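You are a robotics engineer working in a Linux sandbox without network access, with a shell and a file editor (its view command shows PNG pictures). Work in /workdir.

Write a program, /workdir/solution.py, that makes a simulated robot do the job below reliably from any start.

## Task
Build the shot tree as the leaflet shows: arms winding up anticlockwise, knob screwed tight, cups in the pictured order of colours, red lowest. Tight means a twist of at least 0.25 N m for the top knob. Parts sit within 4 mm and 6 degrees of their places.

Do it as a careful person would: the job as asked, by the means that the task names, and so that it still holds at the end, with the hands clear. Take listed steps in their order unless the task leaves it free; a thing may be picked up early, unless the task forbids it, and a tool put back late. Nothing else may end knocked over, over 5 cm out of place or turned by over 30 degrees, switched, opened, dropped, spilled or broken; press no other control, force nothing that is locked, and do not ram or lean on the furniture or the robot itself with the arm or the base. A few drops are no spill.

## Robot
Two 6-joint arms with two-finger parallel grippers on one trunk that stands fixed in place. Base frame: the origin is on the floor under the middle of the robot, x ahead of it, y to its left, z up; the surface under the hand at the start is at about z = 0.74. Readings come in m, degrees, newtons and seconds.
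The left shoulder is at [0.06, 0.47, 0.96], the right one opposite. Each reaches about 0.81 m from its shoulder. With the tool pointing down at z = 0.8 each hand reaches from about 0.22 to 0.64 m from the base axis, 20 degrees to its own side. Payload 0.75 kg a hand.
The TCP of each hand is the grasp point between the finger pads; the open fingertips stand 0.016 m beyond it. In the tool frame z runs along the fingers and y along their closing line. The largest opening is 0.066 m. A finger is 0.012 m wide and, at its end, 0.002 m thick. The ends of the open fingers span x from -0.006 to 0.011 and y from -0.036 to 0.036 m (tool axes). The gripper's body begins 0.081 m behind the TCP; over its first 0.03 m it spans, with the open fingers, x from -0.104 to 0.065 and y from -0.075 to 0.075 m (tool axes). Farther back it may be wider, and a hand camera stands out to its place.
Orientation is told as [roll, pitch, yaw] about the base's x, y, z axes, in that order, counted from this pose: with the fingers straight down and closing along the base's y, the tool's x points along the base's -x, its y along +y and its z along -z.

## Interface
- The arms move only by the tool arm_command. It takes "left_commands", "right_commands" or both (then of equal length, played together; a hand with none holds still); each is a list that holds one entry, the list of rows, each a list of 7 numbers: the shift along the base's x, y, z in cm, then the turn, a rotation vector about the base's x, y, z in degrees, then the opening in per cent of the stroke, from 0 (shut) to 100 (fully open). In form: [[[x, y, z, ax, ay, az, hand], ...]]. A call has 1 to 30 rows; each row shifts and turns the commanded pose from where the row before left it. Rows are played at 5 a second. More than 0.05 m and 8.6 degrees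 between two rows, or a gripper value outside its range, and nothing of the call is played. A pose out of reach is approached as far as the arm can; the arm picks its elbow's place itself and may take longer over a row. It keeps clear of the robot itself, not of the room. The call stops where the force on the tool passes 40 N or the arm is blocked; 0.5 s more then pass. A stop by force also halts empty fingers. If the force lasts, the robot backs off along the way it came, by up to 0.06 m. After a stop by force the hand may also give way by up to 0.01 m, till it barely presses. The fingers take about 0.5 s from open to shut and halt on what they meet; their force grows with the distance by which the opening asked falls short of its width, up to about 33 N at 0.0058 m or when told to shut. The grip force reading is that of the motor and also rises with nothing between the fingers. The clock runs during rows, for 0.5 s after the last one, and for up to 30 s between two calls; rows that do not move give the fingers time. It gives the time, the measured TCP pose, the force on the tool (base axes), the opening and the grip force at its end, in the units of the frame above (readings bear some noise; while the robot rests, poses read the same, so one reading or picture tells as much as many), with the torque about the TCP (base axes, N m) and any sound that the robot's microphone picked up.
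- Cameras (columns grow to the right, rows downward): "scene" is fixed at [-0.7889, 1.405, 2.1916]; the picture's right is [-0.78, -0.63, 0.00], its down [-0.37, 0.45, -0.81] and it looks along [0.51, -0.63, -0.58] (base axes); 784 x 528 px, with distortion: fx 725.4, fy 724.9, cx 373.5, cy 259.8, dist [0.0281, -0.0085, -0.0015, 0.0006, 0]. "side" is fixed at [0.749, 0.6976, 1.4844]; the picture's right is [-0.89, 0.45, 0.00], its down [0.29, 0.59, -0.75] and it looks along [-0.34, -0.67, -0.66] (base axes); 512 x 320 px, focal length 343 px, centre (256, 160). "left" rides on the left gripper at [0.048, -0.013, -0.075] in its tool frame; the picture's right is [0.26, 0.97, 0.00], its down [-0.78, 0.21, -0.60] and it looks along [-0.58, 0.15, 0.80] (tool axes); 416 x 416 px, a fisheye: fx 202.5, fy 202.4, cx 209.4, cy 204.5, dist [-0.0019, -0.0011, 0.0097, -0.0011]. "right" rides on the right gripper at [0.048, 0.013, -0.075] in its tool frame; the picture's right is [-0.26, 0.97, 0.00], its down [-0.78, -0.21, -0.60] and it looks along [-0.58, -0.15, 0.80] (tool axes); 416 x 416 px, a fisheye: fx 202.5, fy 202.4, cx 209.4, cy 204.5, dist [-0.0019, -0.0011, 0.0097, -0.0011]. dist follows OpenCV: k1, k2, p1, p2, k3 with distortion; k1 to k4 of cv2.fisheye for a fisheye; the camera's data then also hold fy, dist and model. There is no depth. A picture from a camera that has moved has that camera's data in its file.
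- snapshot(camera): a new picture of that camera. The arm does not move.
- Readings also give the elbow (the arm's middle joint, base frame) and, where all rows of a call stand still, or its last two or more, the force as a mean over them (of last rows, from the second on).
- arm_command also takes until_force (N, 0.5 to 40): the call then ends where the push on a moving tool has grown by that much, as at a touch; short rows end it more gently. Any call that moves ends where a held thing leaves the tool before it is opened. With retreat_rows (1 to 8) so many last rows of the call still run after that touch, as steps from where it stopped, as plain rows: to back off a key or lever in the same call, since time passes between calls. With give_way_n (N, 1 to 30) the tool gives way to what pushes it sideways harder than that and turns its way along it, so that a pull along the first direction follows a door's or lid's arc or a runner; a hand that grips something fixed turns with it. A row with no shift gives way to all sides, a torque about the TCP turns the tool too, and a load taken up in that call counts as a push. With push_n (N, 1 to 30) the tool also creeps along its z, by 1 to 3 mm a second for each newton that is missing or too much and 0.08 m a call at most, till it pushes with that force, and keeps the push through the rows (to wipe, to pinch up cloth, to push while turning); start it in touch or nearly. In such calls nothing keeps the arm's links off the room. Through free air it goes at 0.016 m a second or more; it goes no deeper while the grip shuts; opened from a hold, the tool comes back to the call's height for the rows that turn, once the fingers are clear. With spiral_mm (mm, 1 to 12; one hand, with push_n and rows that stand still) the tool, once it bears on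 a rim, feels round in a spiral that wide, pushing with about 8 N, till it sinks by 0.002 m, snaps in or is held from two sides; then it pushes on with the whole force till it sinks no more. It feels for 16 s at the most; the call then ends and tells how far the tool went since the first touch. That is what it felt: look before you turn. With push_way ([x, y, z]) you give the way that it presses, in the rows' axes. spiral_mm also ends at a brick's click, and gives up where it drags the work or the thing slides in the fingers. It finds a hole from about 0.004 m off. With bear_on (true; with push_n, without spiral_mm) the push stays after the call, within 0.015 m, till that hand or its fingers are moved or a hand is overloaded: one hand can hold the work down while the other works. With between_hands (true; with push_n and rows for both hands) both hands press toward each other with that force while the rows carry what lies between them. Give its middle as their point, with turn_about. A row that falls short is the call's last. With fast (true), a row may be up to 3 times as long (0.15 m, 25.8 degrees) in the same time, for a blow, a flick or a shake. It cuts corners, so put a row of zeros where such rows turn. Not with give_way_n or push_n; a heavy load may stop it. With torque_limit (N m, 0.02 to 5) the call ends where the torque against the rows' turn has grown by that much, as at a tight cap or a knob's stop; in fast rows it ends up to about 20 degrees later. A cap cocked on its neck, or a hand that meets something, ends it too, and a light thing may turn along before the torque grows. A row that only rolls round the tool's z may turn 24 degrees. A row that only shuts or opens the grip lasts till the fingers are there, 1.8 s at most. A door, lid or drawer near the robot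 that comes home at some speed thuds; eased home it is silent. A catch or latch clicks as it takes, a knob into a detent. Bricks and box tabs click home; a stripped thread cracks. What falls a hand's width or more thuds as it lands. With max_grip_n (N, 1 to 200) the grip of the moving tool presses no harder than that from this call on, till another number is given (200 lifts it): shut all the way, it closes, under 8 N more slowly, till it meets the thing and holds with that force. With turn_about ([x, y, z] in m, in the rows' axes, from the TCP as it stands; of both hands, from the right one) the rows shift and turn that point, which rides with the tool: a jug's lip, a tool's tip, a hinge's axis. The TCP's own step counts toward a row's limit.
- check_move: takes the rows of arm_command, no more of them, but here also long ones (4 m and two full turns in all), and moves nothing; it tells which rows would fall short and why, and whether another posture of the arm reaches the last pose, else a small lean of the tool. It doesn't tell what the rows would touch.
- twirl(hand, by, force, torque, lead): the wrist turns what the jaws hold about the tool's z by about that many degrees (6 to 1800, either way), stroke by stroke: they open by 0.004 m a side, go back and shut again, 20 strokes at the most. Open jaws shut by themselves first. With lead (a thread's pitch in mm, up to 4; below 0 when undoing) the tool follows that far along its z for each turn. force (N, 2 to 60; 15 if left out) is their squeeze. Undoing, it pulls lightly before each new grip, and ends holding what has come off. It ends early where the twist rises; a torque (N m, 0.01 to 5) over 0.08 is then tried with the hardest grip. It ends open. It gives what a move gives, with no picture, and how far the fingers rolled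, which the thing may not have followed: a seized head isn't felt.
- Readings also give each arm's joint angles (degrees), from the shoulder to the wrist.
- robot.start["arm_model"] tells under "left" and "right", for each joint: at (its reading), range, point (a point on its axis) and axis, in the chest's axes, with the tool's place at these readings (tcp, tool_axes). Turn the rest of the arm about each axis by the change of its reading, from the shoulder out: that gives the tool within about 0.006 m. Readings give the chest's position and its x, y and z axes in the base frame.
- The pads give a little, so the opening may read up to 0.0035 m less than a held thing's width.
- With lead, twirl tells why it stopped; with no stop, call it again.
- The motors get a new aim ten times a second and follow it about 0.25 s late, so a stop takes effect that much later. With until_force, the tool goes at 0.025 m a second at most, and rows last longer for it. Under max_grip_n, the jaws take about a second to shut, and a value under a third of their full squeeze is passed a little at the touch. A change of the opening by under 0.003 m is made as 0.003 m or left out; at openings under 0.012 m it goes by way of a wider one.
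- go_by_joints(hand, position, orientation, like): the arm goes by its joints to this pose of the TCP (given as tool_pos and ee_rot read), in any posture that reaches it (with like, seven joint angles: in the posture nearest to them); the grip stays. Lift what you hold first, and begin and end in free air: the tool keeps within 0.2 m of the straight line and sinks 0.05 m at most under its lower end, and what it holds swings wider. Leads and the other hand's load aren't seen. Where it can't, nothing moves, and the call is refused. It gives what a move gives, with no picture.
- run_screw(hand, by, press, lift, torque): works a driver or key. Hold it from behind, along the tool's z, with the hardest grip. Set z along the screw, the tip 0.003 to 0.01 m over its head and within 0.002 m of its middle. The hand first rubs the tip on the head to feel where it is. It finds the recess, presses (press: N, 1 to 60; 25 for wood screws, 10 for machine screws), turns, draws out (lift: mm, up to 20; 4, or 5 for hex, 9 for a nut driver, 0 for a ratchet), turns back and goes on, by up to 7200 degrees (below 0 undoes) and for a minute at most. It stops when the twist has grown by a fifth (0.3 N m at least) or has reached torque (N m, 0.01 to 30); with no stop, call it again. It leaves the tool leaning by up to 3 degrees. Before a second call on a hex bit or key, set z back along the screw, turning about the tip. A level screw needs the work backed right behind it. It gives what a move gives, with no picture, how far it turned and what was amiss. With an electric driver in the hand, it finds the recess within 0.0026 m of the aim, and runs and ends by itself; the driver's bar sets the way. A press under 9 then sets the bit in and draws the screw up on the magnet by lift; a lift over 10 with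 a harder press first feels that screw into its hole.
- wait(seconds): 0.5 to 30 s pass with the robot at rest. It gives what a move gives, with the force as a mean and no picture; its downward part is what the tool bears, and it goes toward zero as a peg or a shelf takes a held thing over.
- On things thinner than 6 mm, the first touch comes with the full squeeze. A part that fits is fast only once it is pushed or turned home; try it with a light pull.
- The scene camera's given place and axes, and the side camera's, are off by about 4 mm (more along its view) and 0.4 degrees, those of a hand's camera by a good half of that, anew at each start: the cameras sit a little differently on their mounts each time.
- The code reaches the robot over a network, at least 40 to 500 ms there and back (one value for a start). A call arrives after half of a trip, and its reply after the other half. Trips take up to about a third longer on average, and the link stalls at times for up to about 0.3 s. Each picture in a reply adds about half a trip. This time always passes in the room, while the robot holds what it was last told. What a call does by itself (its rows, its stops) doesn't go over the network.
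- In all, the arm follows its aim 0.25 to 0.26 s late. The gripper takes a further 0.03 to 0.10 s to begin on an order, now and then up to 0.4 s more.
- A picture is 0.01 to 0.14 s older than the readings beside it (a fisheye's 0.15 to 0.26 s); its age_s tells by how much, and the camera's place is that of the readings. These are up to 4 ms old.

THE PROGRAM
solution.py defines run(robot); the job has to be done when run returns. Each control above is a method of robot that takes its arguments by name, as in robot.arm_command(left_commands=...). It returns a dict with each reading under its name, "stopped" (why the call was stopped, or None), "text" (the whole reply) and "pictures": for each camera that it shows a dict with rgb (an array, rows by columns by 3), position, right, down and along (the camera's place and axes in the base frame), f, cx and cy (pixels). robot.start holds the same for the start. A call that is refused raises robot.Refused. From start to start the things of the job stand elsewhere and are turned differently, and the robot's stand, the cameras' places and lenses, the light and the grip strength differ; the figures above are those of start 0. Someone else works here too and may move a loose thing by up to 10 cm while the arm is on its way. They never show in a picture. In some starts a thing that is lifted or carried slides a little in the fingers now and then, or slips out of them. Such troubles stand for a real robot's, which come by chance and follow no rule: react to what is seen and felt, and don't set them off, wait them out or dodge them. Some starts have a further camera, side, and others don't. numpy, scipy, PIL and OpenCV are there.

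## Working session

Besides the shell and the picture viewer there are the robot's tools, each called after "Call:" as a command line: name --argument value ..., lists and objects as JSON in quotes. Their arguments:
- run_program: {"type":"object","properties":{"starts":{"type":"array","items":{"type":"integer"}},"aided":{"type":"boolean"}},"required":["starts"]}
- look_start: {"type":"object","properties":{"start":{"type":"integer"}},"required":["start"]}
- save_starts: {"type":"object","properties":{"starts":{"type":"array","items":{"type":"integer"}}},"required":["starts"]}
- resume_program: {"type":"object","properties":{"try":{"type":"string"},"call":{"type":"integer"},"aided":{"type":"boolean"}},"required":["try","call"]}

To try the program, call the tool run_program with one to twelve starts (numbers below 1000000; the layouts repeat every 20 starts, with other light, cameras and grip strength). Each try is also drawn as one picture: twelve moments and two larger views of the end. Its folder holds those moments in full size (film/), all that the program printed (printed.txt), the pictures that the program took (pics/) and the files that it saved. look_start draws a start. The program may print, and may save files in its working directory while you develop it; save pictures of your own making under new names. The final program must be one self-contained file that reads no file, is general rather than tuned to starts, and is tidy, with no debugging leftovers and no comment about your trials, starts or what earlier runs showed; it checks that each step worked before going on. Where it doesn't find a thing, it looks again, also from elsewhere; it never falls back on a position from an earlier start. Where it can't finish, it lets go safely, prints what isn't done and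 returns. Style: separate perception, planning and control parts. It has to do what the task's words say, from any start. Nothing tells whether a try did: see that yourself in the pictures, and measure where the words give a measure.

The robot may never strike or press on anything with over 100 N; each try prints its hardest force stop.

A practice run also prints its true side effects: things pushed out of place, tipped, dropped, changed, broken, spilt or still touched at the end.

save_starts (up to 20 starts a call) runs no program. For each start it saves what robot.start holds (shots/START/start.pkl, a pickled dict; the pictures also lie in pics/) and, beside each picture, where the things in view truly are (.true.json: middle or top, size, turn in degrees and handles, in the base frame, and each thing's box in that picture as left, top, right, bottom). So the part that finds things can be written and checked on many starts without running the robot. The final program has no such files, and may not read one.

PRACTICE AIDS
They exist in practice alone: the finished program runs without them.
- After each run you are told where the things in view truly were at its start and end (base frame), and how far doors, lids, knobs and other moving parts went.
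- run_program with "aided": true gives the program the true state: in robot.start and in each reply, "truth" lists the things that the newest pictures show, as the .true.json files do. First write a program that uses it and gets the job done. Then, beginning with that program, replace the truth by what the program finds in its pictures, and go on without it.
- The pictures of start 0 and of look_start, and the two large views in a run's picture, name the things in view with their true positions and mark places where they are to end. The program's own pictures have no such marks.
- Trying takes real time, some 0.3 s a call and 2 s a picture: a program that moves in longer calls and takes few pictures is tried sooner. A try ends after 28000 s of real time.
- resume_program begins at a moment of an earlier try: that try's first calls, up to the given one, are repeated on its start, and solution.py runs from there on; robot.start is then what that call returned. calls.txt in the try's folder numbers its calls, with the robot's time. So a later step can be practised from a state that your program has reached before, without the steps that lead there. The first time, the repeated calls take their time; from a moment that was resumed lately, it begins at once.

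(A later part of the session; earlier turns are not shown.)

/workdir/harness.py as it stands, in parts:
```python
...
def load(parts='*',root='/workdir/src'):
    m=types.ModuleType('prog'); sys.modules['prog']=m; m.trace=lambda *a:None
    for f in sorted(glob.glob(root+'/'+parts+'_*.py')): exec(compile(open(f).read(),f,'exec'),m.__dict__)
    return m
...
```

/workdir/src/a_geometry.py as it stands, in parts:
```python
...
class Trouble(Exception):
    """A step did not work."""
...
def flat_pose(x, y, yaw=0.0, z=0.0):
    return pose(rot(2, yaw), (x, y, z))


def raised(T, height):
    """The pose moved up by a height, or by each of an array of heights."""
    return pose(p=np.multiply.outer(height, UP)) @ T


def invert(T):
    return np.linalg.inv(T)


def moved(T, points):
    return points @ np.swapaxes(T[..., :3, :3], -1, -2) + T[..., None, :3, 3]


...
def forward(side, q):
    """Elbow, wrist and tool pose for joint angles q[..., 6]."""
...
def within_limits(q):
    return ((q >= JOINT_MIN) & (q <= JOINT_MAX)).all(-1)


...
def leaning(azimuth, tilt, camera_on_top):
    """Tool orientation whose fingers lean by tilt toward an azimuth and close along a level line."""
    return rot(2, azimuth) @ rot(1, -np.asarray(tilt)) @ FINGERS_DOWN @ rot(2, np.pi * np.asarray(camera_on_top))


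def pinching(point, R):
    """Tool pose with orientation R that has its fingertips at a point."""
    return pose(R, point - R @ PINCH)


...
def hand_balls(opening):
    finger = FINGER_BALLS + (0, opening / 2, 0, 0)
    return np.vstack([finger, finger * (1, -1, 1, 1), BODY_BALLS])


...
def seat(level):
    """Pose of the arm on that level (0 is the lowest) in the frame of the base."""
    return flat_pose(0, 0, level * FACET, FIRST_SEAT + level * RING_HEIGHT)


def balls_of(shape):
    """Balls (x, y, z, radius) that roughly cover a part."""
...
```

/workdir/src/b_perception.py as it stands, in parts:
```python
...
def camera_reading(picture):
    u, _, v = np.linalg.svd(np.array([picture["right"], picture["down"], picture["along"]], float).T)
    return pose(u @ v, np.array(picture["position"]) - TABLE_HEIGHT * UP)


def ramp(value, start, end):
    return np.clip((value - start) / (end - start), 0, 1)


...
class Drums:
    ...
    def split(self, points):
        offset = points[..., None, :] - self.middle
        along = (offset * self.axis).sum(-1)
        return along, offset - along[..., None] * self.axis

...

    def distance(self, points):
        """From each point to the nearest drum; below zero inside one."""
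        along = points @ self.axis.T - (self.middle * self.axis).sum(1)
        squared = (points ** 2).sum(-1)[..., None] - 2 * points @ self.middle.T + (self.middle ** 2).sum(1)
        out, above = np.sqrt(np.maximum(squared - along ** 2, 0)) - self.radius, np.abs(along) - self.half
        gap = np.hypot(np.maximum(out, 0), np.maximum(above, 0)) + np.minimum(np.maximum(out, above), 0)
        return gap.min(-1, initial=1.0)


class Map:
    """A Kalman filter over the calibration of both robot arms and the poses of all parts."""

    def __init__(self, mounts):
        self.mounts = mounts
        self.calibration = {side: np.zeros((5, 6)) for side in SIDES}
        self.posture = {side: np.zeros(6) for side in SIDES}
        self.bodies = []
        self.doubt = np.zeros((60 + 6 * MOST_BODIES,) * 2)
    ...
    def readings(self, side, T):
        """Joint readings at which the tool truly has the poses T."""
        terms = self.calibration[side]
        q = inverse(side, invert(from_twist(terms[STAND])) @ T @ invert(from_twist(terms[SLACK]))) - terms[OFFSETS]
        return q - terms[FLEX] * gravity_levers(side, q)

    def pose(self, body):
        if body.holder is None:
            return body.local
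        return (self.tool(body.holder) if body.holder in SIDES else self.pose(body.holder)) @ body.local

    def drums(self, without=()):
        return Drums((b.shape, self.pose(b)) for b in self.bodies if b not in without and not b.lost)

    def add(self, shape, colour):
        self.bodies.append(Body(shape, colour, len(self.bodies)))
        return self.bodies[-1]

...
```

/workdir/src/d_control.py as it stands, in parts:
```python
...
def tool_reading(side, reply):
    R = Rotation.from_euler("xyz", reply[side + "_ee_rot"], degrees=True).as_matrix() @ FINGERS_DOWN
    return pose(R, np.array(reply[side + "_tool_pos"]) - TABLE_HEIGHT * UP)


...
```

```bash
cd /workdir; python - <<'EOF'
s=open('src/b_perception.py').read()
a=s.index("    def distance(self, points):"); b=s.index("class Map:")
s=s[:a]+'''    def distance(self, points, limit=0.08):
        """From each point to the nearest drum, up to a limit; below zero inside one."""
        flat = points.reshape(-1, 3)
        result = np.full(len(flat), limit)
        bounds = np.hypot(self.half, self.radius) + limit
        squared = (flat ** 2).sum(1)[:, None] + (self.middle ** 2).sum(1) - flat @ (2 * self.middle.T)
        point, drum = np.nonzero(squared < bounds ** 2)
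        along = ((flat[point] - self.middle[drum]) * self.axis[drum]).sum(1)
        out = np.sqrt(np.maximum(squared[point, drum] - along ** 2, 0)) - self.radius[drum]
        above = np.abs(along) - self.half[drum]
        gap = np.hypot(np.maximum(out, 0), np.maximum(above, 0)) + np.minimum(np.maximum(out, above), 0)
        np.minimum.at(result, point, gap)
        return result.reshape(points.shape[:-1])


'''+s[b:]
s=s.replace("for b in self.bodies if b not in without and not b.lost)","for b in self.bodies if b not in without)")
open('src/b_perception.py','w').write(s)
EOF
cat > src/c_planning.py <<'EOF'


# ======================================================================================================
# Planning
# ======================================================================================================

LIFT = 0.055  # straight way up from a grasp and down to a place
CLOSE_MARGIN, TRAVEL_MARGIN = 0.003, 0.025
PARK = np.array([0, -30, 110, 0, 90, 0]) * DEG
# Postures of the right arm that see the whole table from above and tell all joint offsets apart.
SURVEY = DEG * np.array([
    (11, 43, 36, 54, 102, 143), (2, 36, 52, 57, 116, 25), (-15, -18, 129, 60, 74, -3), (15, 7, 81, 12, 93, -145),
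    (72, 40, 45, -48, 76, -162), (51, -13, 129, -92, 33, -117), (58, 32, 54, -36, 92, -65),
    (56, 36, 49, -54, 117, -27)])

Grasp = np.dtype([("tool", float, (4, 4)), ("width", float), ("cost", float)])  # tool in the part's frame
Move = namedtuple("Move", "cost side grasp goal")
NO_MOVE = Move(np.inf, None, None, None)


def mirrored(side, q):
    """A posture of the right arm, for either arm."""
    return q * (1 if side == "right" else np.array([-1, 1, 1, -1, 1, -1]))


def grasps_at(point, width, azimuths, tilts, best_tilt, cost_below=None, cost_on_top=None):
    """Grasps round a point, angles in degrees, with the camera below and on top if given a cost for it."""
    cameras = [(on_top, cost) for on_top, cost in enumerate((cost_below, cost_on_top)) if cost is not None]
    return np.array([(pinching(np.array(point), leaning(azimuth * DEG, tilt * DEG, on_top)), width,
                      cost + ((tilt - best_tilt) / 25) ** 2)
                     for azimuth in azimuths for tilt in tilts for on_top, cost in cameras], Grasp)


def opening_for(width):
    return np.minimum(width + 0.017, STROKE)


ALL_ROUND = range(0, 360, 15)
RING_FLATS = (0, 45, -45, 135, -135, 180)
THREADING_GRASPS = grasps_at((0, 0, 0.011), 2 * RING_FLAT, RING_FLATS, range(10, 45, 4), 28, cost_on_top=0)
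GRASPS = {
    "arm": np.r_[grasps_at((0, 0, 0.011), 2 * RING_FLAT, RING_FLATS, range(5, 56, 10), 20, 0, 0.3),
                 grasps_at((ARM_LENGTH, 0, 0.0095), 2 * DISH_RADIUS,
                           [a + b for a in (0, 180) for b in (-45, -22, 0, 22, 45)], range(5, 56, 10), 20, 0.7, 1)],
    "cup": grasps_at((0, 0, 0.038), 0.043, ALL_ROUND, range(0, 61, 10), 25, 0, 1.5),
    "knob": grasps_at((0, 0, 0.009), 2 * KNOB_RADIUS, ALL_ROUND, range(5, 56, 10), 15, 0, 1.5)}


def all_round(T):
    """The pose turned about its own upright axis in even steps."""
    return T @ pose(rot(2, np.array(ALL_ROUND) * DEG))


def strain(q):
    """A cost for postures near the joints' limits or near a singular one."""
    room = np.minimum(q - JOINT_MIN, JOINT_MAX - q) / DEG
    return (ramp(room, np.array([8, 8, 20, 15, 20, 8]), 0) ** 2).sum(-1) * 1.5


class Room:
    """What one robot arm has to keep clear of, as the map has it now."""

    def __init__(self, world, side, extent, drums):
        self.world, self.side, self.extent, self.drums = world, side, extent, drums
        other = next(s for s in SIDES if s != side)
        elbow, wrist, tool = forward(other, world.posture[other])
        self.other_arm = np.vstack([np.linspace(elbow, wrist, 4), (wrist + tool[:3, 3]) / 2])

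    def clearance(self, q, opening, load=None):
        """Least gap for postures q[n, 6], with the balls of a load in the tool's frame."""
        tools = self.world.tool(self.side, q)
        elbow, wrist, _ = forward(self.side, q)
        balls = np.vstack([hand_balls(opening)] + ([] if load is None else [load]))
        points = np.concatenate([moved(tools, balls[:, :3]), np.stack([elbow, (elbow + wrist) / 2], 1)], 1)
        x, y, z = np.moveaxis(points, 2, 0)
        to_other = np.linalg.norm(tools[:, None, :3, 3] - self.other_arm, axis=2).min(1) - 0.24
        trunk = np.maximum(x - 0.15, z - 0.11)
        gaps = np.minimum.reduce([self.drums.distance(points), z, self.extent.beyond(y) + 0.5 * z - x,
                                  0.72 - np.abs(y), trunk])
        return np.minimum((gaps - np.r_[balls[:, 3], 0.04, 0.04]).min(1), to_other)

    def rate(self, tools, opening, lift=LIFT):
        """Costs of coming straight down to tool poses; infinite where the hand cannot."""
        q = self.world.readings(self.side, raised(tools, np.linspace(0, lift, 4)[:, None]))
        good = within_limits(q).all(0) & (np.abs(np.diff(q, axis=0)).max((0, 2)) < 20 * DEG)
        costs = np.where(good, strain(q).max(0), np.inf)
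        gap = np.full(len(tools), np.inf)
        for level in q:
            left = np.flatnonzero(good & (gap > CLOSE_MARGIN))
            for some in np.array_split(left, len(left) // 300 + 1):
                gap[some] = np.minimum(gap[some], self.clearance(level[some], opening) + self.table_bonus(level[some]))
        return np.where(gap > CLOSE_MARGIN, costs + 2 * ramp(gap, 0.016, CLOSE_MARGIN) ** 2, np.inf)
EOF
python - <<'EOF'
s=open('/workdir/src/c_planning.py').read()
a=s.index("class Room:")
s=s[:a]+'''class Extent:
    """The part of the table that the parts were found on. The leaflet leans back somewhere beyond it."""

    def __init__(self):
        self.y = np.linspace(-0.7, 0.7, 71)
        self.far, self.near = np.full(len(self.y), 0.62), 0.3

    def include(self, body):
        balls = balls_of(body.shape)
        x, y, _ = moved(body.local, balls[:, :3]).T
        aside = np.maximum(np.abs(self.y[:, None] - y) - 0.1, 0)
        self.far = np.maximum(self.far, (x + balls[:, 3] + 0.035 - aside).max(1))
        self.near = min(self.near, (x - balls[:, 3]).min())


class Room:
    """What one robot arm has to keep clear of, as the map has it now."""

    def __init__(self, world, extent, side, without=(), drums=None):
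        self.world, self.extent, self.side = world, extent, side
        self.drums = drums or world.drums(without)

    def gaps(self, q, opening, load=None):
        """Least gaps to all else and to the table for postures q[n, 6]; load: balls in the tool's frame."""
        elbow, wrist, _ = forward(self.side, q)
        balls = np.vstack([hand_balls(opening)] + ([] if load is None else [load]))
        points = np.concatenate([moved(self.world.tool(self.side, q), balls[:, :3]),
                                 np.stack([elbow, (elbow + wrist) / 2], 1)], 1)
        radii = np.r_[balls[:, 3], 0.04, 0.04]
        x, y, z = np.moveaxis(points, 2, 0)
        leaflet = np.interp(y, self.extent.y, self.extent.far) + 0.5 * z - x
        trunk, parked_arm, wall = np.maximum(x - 0.15, z - 0.11), 0.36 + SIDES[self.side] * y, 0.72 - np.abs(y)
        gaps = np.minimum.reduce([self.drums.distance(points), leaflet, trunk, np.maximum(parked_arm, x - 0.42), wall])
        return (gaps - radii).min(1), (z - radii).min(1)

    def clearance(self, q, opening, load=None):
        return np.minimum(*self.gaps(q, opening, load))

    def rate(self, tools, opening, lift=LIFT):
        """Costs of coming straight down to tool poses[n]; infinite where the hand cannot."""
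        q = self.world.readings(self.side, raised(tools, np.linspace(0, lift, 4)[:, None]))
        good = within_limits(q).all(0) & (np.abs(np.diff(q, axis=0)).max((0, 2)) < 20 * DEG)
        gap = np.where(good, np.inf, 0)
        for level in q:
            left = np.flatnonzero(gap > CLOSE_MARGIN)
            for some in np.array_split(left, len(left) // 300 + 1):
                to_things, to_table = self.gaps(level[some], opening)
                gap[some] = np.minimum.reduce([gap[some], to_things, np.where(to_table > 0.002, np.inf, 0)])
        return np.where(gap > CLOSE_MARGIN, strain(q).max(0) + 3 * ramp(gap, 0.016, CLOSE_MARGIN) ** 2, np.inf)

    def rate_grasps(self, grasps, poses, lift=LIFT):
        """Costs [grasp, pose] of holding a part at each of some poses."""
        costs = np.zeros((len(grasps), len(poses)))
        for width in np.unique(grasps["width"]):
            alike = grasps["width"] == width
            tools = (poses[None] @ grasps["tool"][alike, None]).reshape(-1, 4, 4)
            _, distinct, back = np.unique(tools.round(4).reshape(-1, 16) + 0.0, True, True, axis=0)
            costs[alike] = self.rate(tools[distinct], opening_for(width), lift)[back].reshape(-1, len(poses))
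        return costs

    def route(self, start, goal, opening, load=None):
        """Waypoints of a free way in joint space: a roadmap whose edges are checked only when wanted."""
        ends = np.array([start, goal])
        tools = self.world.tool(self.side, ends)
        over = self.world.readings(self.side, raised(tools, np.array([0.04, 0.09, 0.16, 0.25])[:, None]))
        back = self.world.readings(self.side, tools @ raised(np.eye(4), -np.array([0.06, 0.14])[:, None]))
        near = np.vstack([*over, *back])
        random = np.random.default_rng(0)
        between = start + random.uniform(0, 1, (120, 1)) * (goal - start)
        between += random.normal((0, -15, 0, 0, 0, 0), (10, 15, 15, 15, 15, 15), (120, 6)) * DEG
        nodes = np.vstack([near, between, mirrored(self.side, np.vstack([SURVEY, PARK]))])
        nodes = nodes[within_limits(nodes)]
        end_gaps = np.minimum(self.clearance(ends, opening, load), TRAVEL_MARGIN) - 0.002

        def free(q):
            to_ends = np.linalg.norm(self.world.tool(self.side, q)[:, None, :3, 3] - tools[:, :3, 3], axis=2)
            return self.clearance(q, opening, load) > np.minimum((end_gaps + 0.15 * to_ends).min(1), TRAVEL_MARGIN)

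        nodes = np.vstack([ends, nodes[free(nodes)]])
        steps = np.abs(nodes[:, None] - nodes) * (1, 1, 0.8, 0.5, 0.5, 0.35)
        lengths, checked = np.linalg.norm(steps, axis=2) + 0.15, set()
        for _ in range(400):
            distances, previous = dijkstra(lengths, indices=1, return_predecessors=True)
            if np.isinf(distances[0]):
                break
            path = [0]
            while path[-1] != 1:
                path.append(previous[path[-1]])
            for i, j in sorted(set(zip(path, path[1:])) - checked):
                if not free(np.linspace(nodes[i], nodes[j], int(steps[i, j].sum() / (1.2 * DEG)) + 3)).all():
                    lengths[i, j] = lengths[j, i] = np.inf
                    break
                checked.add((i, j))
            else:
                return nodes[path[1:]]
        raise Trouble("no free way for the " + self.side + " arm")


class Planner:
    """Chooses hands, grasps, places to put things down and places to look from."""

    def __init__(self, world):
        self.world, self.extent = world, Extent()

    def room(self, side, without=()):
        return Room(self.world, self.extent, side, without)

    def holds(self, body, side, grasps, poses, lift=LIFT):
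        """The grasps that work at one of the poses at least, with that cost added, and the best pose of each."""
        costs = self.room(side, [body]).rate_grasps(grasps, poses, lift)
        good = np.isfinite(costs.min(1))
        usable = grasps[good]
        usable["cost"] += costs.min(1)[good]
        return usable, poses[costs.argmin(1)[good]]

    def direct(self, body, grasps, goals, lift=LIFT):
        """The best way for one hand to take a part to one of the goals."""
        best = NO_MOVE
        for side in SIDES:
            usable, _ = self.holds(body, side, grasps, self.world.pose(body)[None])
            usable, goal = self.holds(body, side, usable, goals, lift)
            if len(usable) and usable["cost"].min() < best.cost:
                k = usable["cost"].argmin()
                best = Move(usable["cost"][k], side, usable[k], goal[k])
        return best

    def free_spots(self, body, rest=np.eye(4)):
        """Poses on the table, grouped by place, at which a part stands clear of all else and of the tree's reach."""
        balls, drums = balls_of(body.shape), self.world.drums([body])
        post = self.world.bodies[0].local[:2, 3]
        centred = flat_pose(*-moved(rest, body.shape.centre[None])[0, :2]) @ rest
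        for x, y in itertools.product(np.arange(0.28, 0.6, 0.035), np.arange(-0.42, 0.43, 0.035)):
            poses = all_round(flat_pose(x, y)) @ centred
            points = moved(poses, balls[:, :3])
            gaps = np.minimum.reduce([drums.distance(points) - 0.02, points[..., 0] - self.extent.near,
                                      0.63 - points[..., 0], np.linalg.norm(points[..., :2] - post, axis=2) - 0.135])
            good = (gaps - balls[:, 3]).min(1) > 0
            if good.any():
                yield poses[good]

    def relay(self, body, grasps, goals, lift=LIFT):
        """The best first leg of taking a part to one of the goals by way of a stop on the table."""
        here = self.world.pose(body)
        first = {side: self.holds(body, side, GRASPS[body.shape.name], here[None])[0] for side in SIDES}
        second = {side: self.holds(body, side, grasps, goals, lift)[0] for side in SIDES}
        first, second = ({side: g[np.argsort(g["cost"])[:most]] for side, g in legs.items() if len(g)}
                         for legs, most in ((first, 30), (second, 100)))
        if not first or not second:
            return NO_MOVE
        rooms = {side: self.room(side, [body]) for side in SIDES}
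        shoulders = np.array([SHOULDER[min(legs, key=lambda s: legs[s]["cost"][0])] for legs in (first, second)])
        spots = sorted(self.free_spots(body), key=lambda poses: (np.linalg.norm(
            moved(poses[0], body.shape.centre[None]) - shoulders, axis=1) ** 4).sum())
        best, workable = NO_MOVE, 0
        for poses in spots:
            onward = np.min([(rooms[side].rate_grasps(g, poses) + g["cost"][:, None]).min(0)
                             for side, g in second.items()], 0)
            poses, onward = poses[np.isfinite(onward)], onward[np.isfinite(onward)]
            for side, g in first.items() if len(poses) else ():
                costs = rooms[side].rate_grasps(g, poses) + g["cost"][:, None] + onward
                k, n = np.unravel_index(costs.argmin(), costs.shape)
                workable += np.isfinite(costs[k, n])
                if costs[k, n] < best.cost:
                    best = Move(costs[k, n], side, g[k], poses[n])
            if workable >= 8:
                break
        return best

    def viewpoints(self, side, point, distance, steepness):
        """Free postures from which the camera sees a point, with their azimuths, the easiest first."""
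        azimuth, tilt = DEG * np.array(list(itertools.product(ALL_ROUND, (0, 15, 30)))).T
        R = leaning(azimuth, tilt + np.pi / 2 - steepness - 45 * DEG, False)
        eyes = point - distance * (rot(2, azimuth) @ rot(1, steepness))[..., 0]
        q = self.world.readings(side, pose(R, eyes - R @ self.world.mounts[side][:3, 3]))
        good = np.flatnonzero(within_limits(q))
        good = good[self.room(side).clearance(q[good], STROKE) > TRAVEL_MARGIN]
        good = good[np.argsort(strain(q[good]) + 0.5 * tilt[good])]
        return q[good], azimuth[good]
'''
open('/workdir/src/c_planning.py','w').write(s)
EOF
cat > t4.py <<'EOF'
import harness,sys,json,time,numpy as np,pickle
P=harness.load('[abcd]'); D=P.DEG
POST={0:(0.465,-0.01),1:(0.46,-0.11)}
def layout(s):
    T={}
    for c in ['scene','side','left','right']:
        try: th=json.load(open(f'shots/{s}/pics/000_{c}.true.json'))['things']
        except FileNotFoundError: continue
        for t in th: T[tuple(t['centre'])]=t
    return [(t['name'],P.flat_pose(*t['centre'][:2],t['yaw']*D)@P.flat_pose(-0.0515*('arm' in t['name']),0)) for t in T.values()]
st=pickle.load(open('shots/0/start.pkl','rb')); M={h:P.invert(P.tool_reading(h,st))@P.camera_reading(st['pictures'][h]) for h in P.SIDES}
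def world(s,post):
    W=P.Map(M); pl=P.Planner(W); tree=W.add(P.TREE,'dark'); tree.local=P.flat_pose(*post)
    for n,T in layout(s):
        b=W.add(P.ARM,'gold') if 'arm' in n else W.add(P.CUP,n.split()[0]); b.local=T; pl.extent.include(b)
    return W,pl,tree
def desc(W,m,b):
    if m.side is None: return '--'
    T=m.grasp['tool']; return '%s%d%s%s(%.1f)'%(m.side[0],round(np.arccos(-T[2,2])/D),'t' if T[2,0]>0 else 'b','d' if T[0,3]>0.05 else '',m.cost)
if __name__=='__main__':
  for post in [(0.465,-0.01),(0.46,-0.11),(0.41,-0.07),(0.52,-0.11),(0.52,0.0)]:
    print(post)
    for y0 in range(0,360,45):
        W=P.Map(M); pl=P.Planner(W); tree=W.add(P.TREE,'dark'); tree.local=P.flat_pose(*post,y0*D); arms=[]
        for k in range(8): a=W.add(P.ARM,'gold'); a.local=tree.local@P.seat(k); arms.append(a)
        o=''
        for k in range(8):
            c=W.add(P.CUP,'red'); c.local=arms[k].local@P.flat_pose(P.ARM_LENGTH,0,0,P.DISH_FLOOR)
            r=[pl.holds(c,h,P.GRASPS['cup'],c.local[None])[0]['cost'].min(initial=9.9) for h in P.SIDES]; o+=' %.1f/%.1f'%tuple(r)
        print('  ',y0,o)
EOF
time OMP_NUM_THREADS=1 python t4.py
```

```text
(0.465, -0.01)
   0  9.9/1.0 9.9/0.0 1.0/0.0 0.0/0.0 0.0/0.0 0.0/0.0 0.0/1.0 0.0/2.3
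   45  9.9/0.0 1.0/0.0 0.0/0.0 0.0/0.0 0.0/0.0 0.0/1.9 0.0/2.9 0.7/1.0
   90  1.2/0.0 0.0/0.0 0.0/0.0 0.0/0.0 0.0/3.1 0.0/4.2 0.4/1.0 1.2/0.0
   135  0.0/0.0 0.0/0.0 0.0/0.0 0.0/3.6 0.0/9.9 0.4/1.1 2.1/0.0 1.0/0.0
   180  0.0/0.0 0.0/0.0 0.0/2.4 0.0/9.9 1.0/1.0 4.2/0.0 0.7/0.0 0.0/0.0
   225  0.0/9.9 0.0/9.9 0.0/9.9 0.6/1.0 9.9/0.0 0.8/0.0 0.0/0.0 0.0/0.0
   270  0.0/9.9 0.0/9.9 0.9/1.0 9.9/0.0 1.2/0.0 0.0/0.0 0.0/0.0 0.0/0.4
   315  2.6/9.9 9.9/1.0 9.9/0.0 1.1/0.0 0.0/0.0 0.0/0.0 0.0/0.1 0.0/1.0
(0.46, -0.11)
   0  9.9/9.9 9.9/0.4 0.0/0.0 0.0/0.0 0.0/0.0 0.0/1.2 0.0/9.9 0.0/9.9
   45  9.9/0.4 0.0/0.0 0.0/0.0 0.0/0.0 0.0/1.0 0.0/9.9 0.0/9.9 0.0/9.9
   90  0.0/0.0 0.0/0.0 0.0/0.0 0.0/1.1 0.0/9.9 0.0/9.9 0.0/4.6 0.1/1.0
   135  0.0/0.0 0.0/0.0 0.0/1.1 0.0/9.9 0.0/9.9 0.0/9.9 0.0/1.0 0.0/0.0
   180  0.0/0.7 0.0/4.2 0.0/9.9 0.0/9.9 0.0/9.9 0.0/0.5 0.0/0.0 0.0/0.0
   225  0.0/9.9 0.0/9.9 0.0/9.9 0.1/9.9 0.7/0.4 0.0/0.0 0.0/0.0 0.0/0.4
   270  0.0/9.9 0.0/9.9 0.0/9.9 2.1/0.4 0.0/0.0 0.0/0.0 0.0/0.4 0.0/3.1
   315  0.3/9.9 0.5/9.9 9.9/0.4 0.0/0.0 0.0/0.0 0.0/0.2 0.0/1.7 0.0/9.9
(0.41, -0.07)
   0  9.9/1.0 9.9/0.0 0.0/0.0 0.0/0.0 0.0/0.0 0.0/0.4 0.0/1.5 0.0/2.6
   45  9.9/0.0 0.0/0.0 0.0/0.0 0.0/0.0 0.0/0.4 0.0/4.3 0.0/3.6 0.0/1.0
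   90  0.0/0.0 0.0/0.0 0.0/0.0 0.0/0.4 0.0/9.9 0.0/9.9 0.0/1.0 0.0/0.0
   135  0.0/0.0 0.0/0.0 0.0/0.4 0.0/9.9 0.0/9.9 0.0/1.0 0.0/0.0 0.0/0.0
   180  0.0/0.0 0.0/0.4 0.0/9.9 0.0/9.9 0.0/1.0 0.0/0.0 0.0/0.0 0.0/0.0
   225  0.0/9.9 0.0/9.9 0.0/9.9 0.0/1.0 0.5/0.0 0.0/0.0 0.0/0.0 0.0/0.0
   270  0.0/9.9 0.0/9.9 0.0/1.0 1.7/0.0 0.0/0.0 0.0/0.0 0.0/0.0 0.0/0.4
   315  0.0/9.9 0.0/1.0 9.9/0.0 0.0/0.0 0.0/0.0 0.0/0.0 0.0/0.4 0.0/3.0
(0.52, -0.11)
   0  9.9/9.9 9.9/1.3 0.4/0.0 0.0/0.0 0.0/0.4 0.0/3.8 0.0/9.9 0.0/9.9
   45  9.9/1.7 0.4/0.0 0.0/0.0 0.0/0.4 0.0/3.4 0.0/9.9 0.0/9.9 0.4/9.9
   90  0.2/0.0 0.0/0.0 0.0/0.4 0.0/3.5 0.0/9.9 0.0/9.9 0.4/9.9 0.8/2.0
   135  0.0/0.0 0.0/0.4 0.0/3.9 0.0/9.9 0.0/9.9 0.4/9.9 0.4/2.3 0.4/0.4
   180  0.0/1.3 0.0/9.9 0.0/9.9 0.0/9.9 0.9/9.9 1.0/1.7 0.3/0.4 0.0/0.4
   225  0.0/9.9 0.0/9.9 0.0/9.9 0.6/9.9 5.4/1.3 0.1/0.4 0.0/0.1 0.0/0.9
   270  0.0/9.9 0.0/9.9 0.9/9.9 9.9/1.1 0.3/0.4 0.0/0.0 0.0/0.5 0.0/9.9
   315  9.9/9.9 9.9/9.9 9.9/1.1 0.4/0.1 0.0/0.0 0.0/0.4 0.0/6.0 0.0/9.9
(0.52, 0.0)
   0  9.9/9.9 9.9/0.0 9.9/0.0 0.1/0.0 0.0/0.0 0.0/0.4 0.0/2.0 0.4/4.1
   45  9.9/0.0 9.9/0.0 0.0/0.0 0.0/0.0 0.0/0.4 0.0/4.6 0.4/4.9 3.2/2.1
   90  9.9/0.0 0.0/0.0 0.0/0.0 0.0/0.1 0.0/4.3 0.4/9.9 1.8/1.8 4.1/0.4
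   135  0.0/0.0 0.0/0.0 0.0/0.0 0.0/4.9 0.3/9.9 4.2/5.9 5.0/0.4 2.2/0.0
   180  0.0/0.0 0.0/0.1 0.0/9.9 0.1/9.9 3.9/4.4 9.9/0.4 2.0/0.0 0.4/0.0
   225  0.0/9.9 0.0/9.9 0.0/9.9 4.3/5.0 9.9/0.3 9.9/0.0 0.4/0.0 0.0/0.0
   270  0.0/9.9 0.1/9.9 4.8/5.5 9.9/0.1 4.8/0.0 0.4/0.0 0.0/0.0 0.0/0.4
   315  9.9/9.9 9.9/9.9 9.9/0.0 5.7/0.0 0.4/0.0 0.0/0.0 0.0/0.4 0.0/3.2
real	0m6.493s
user	0m6.283s
sys	0m0.120s
```

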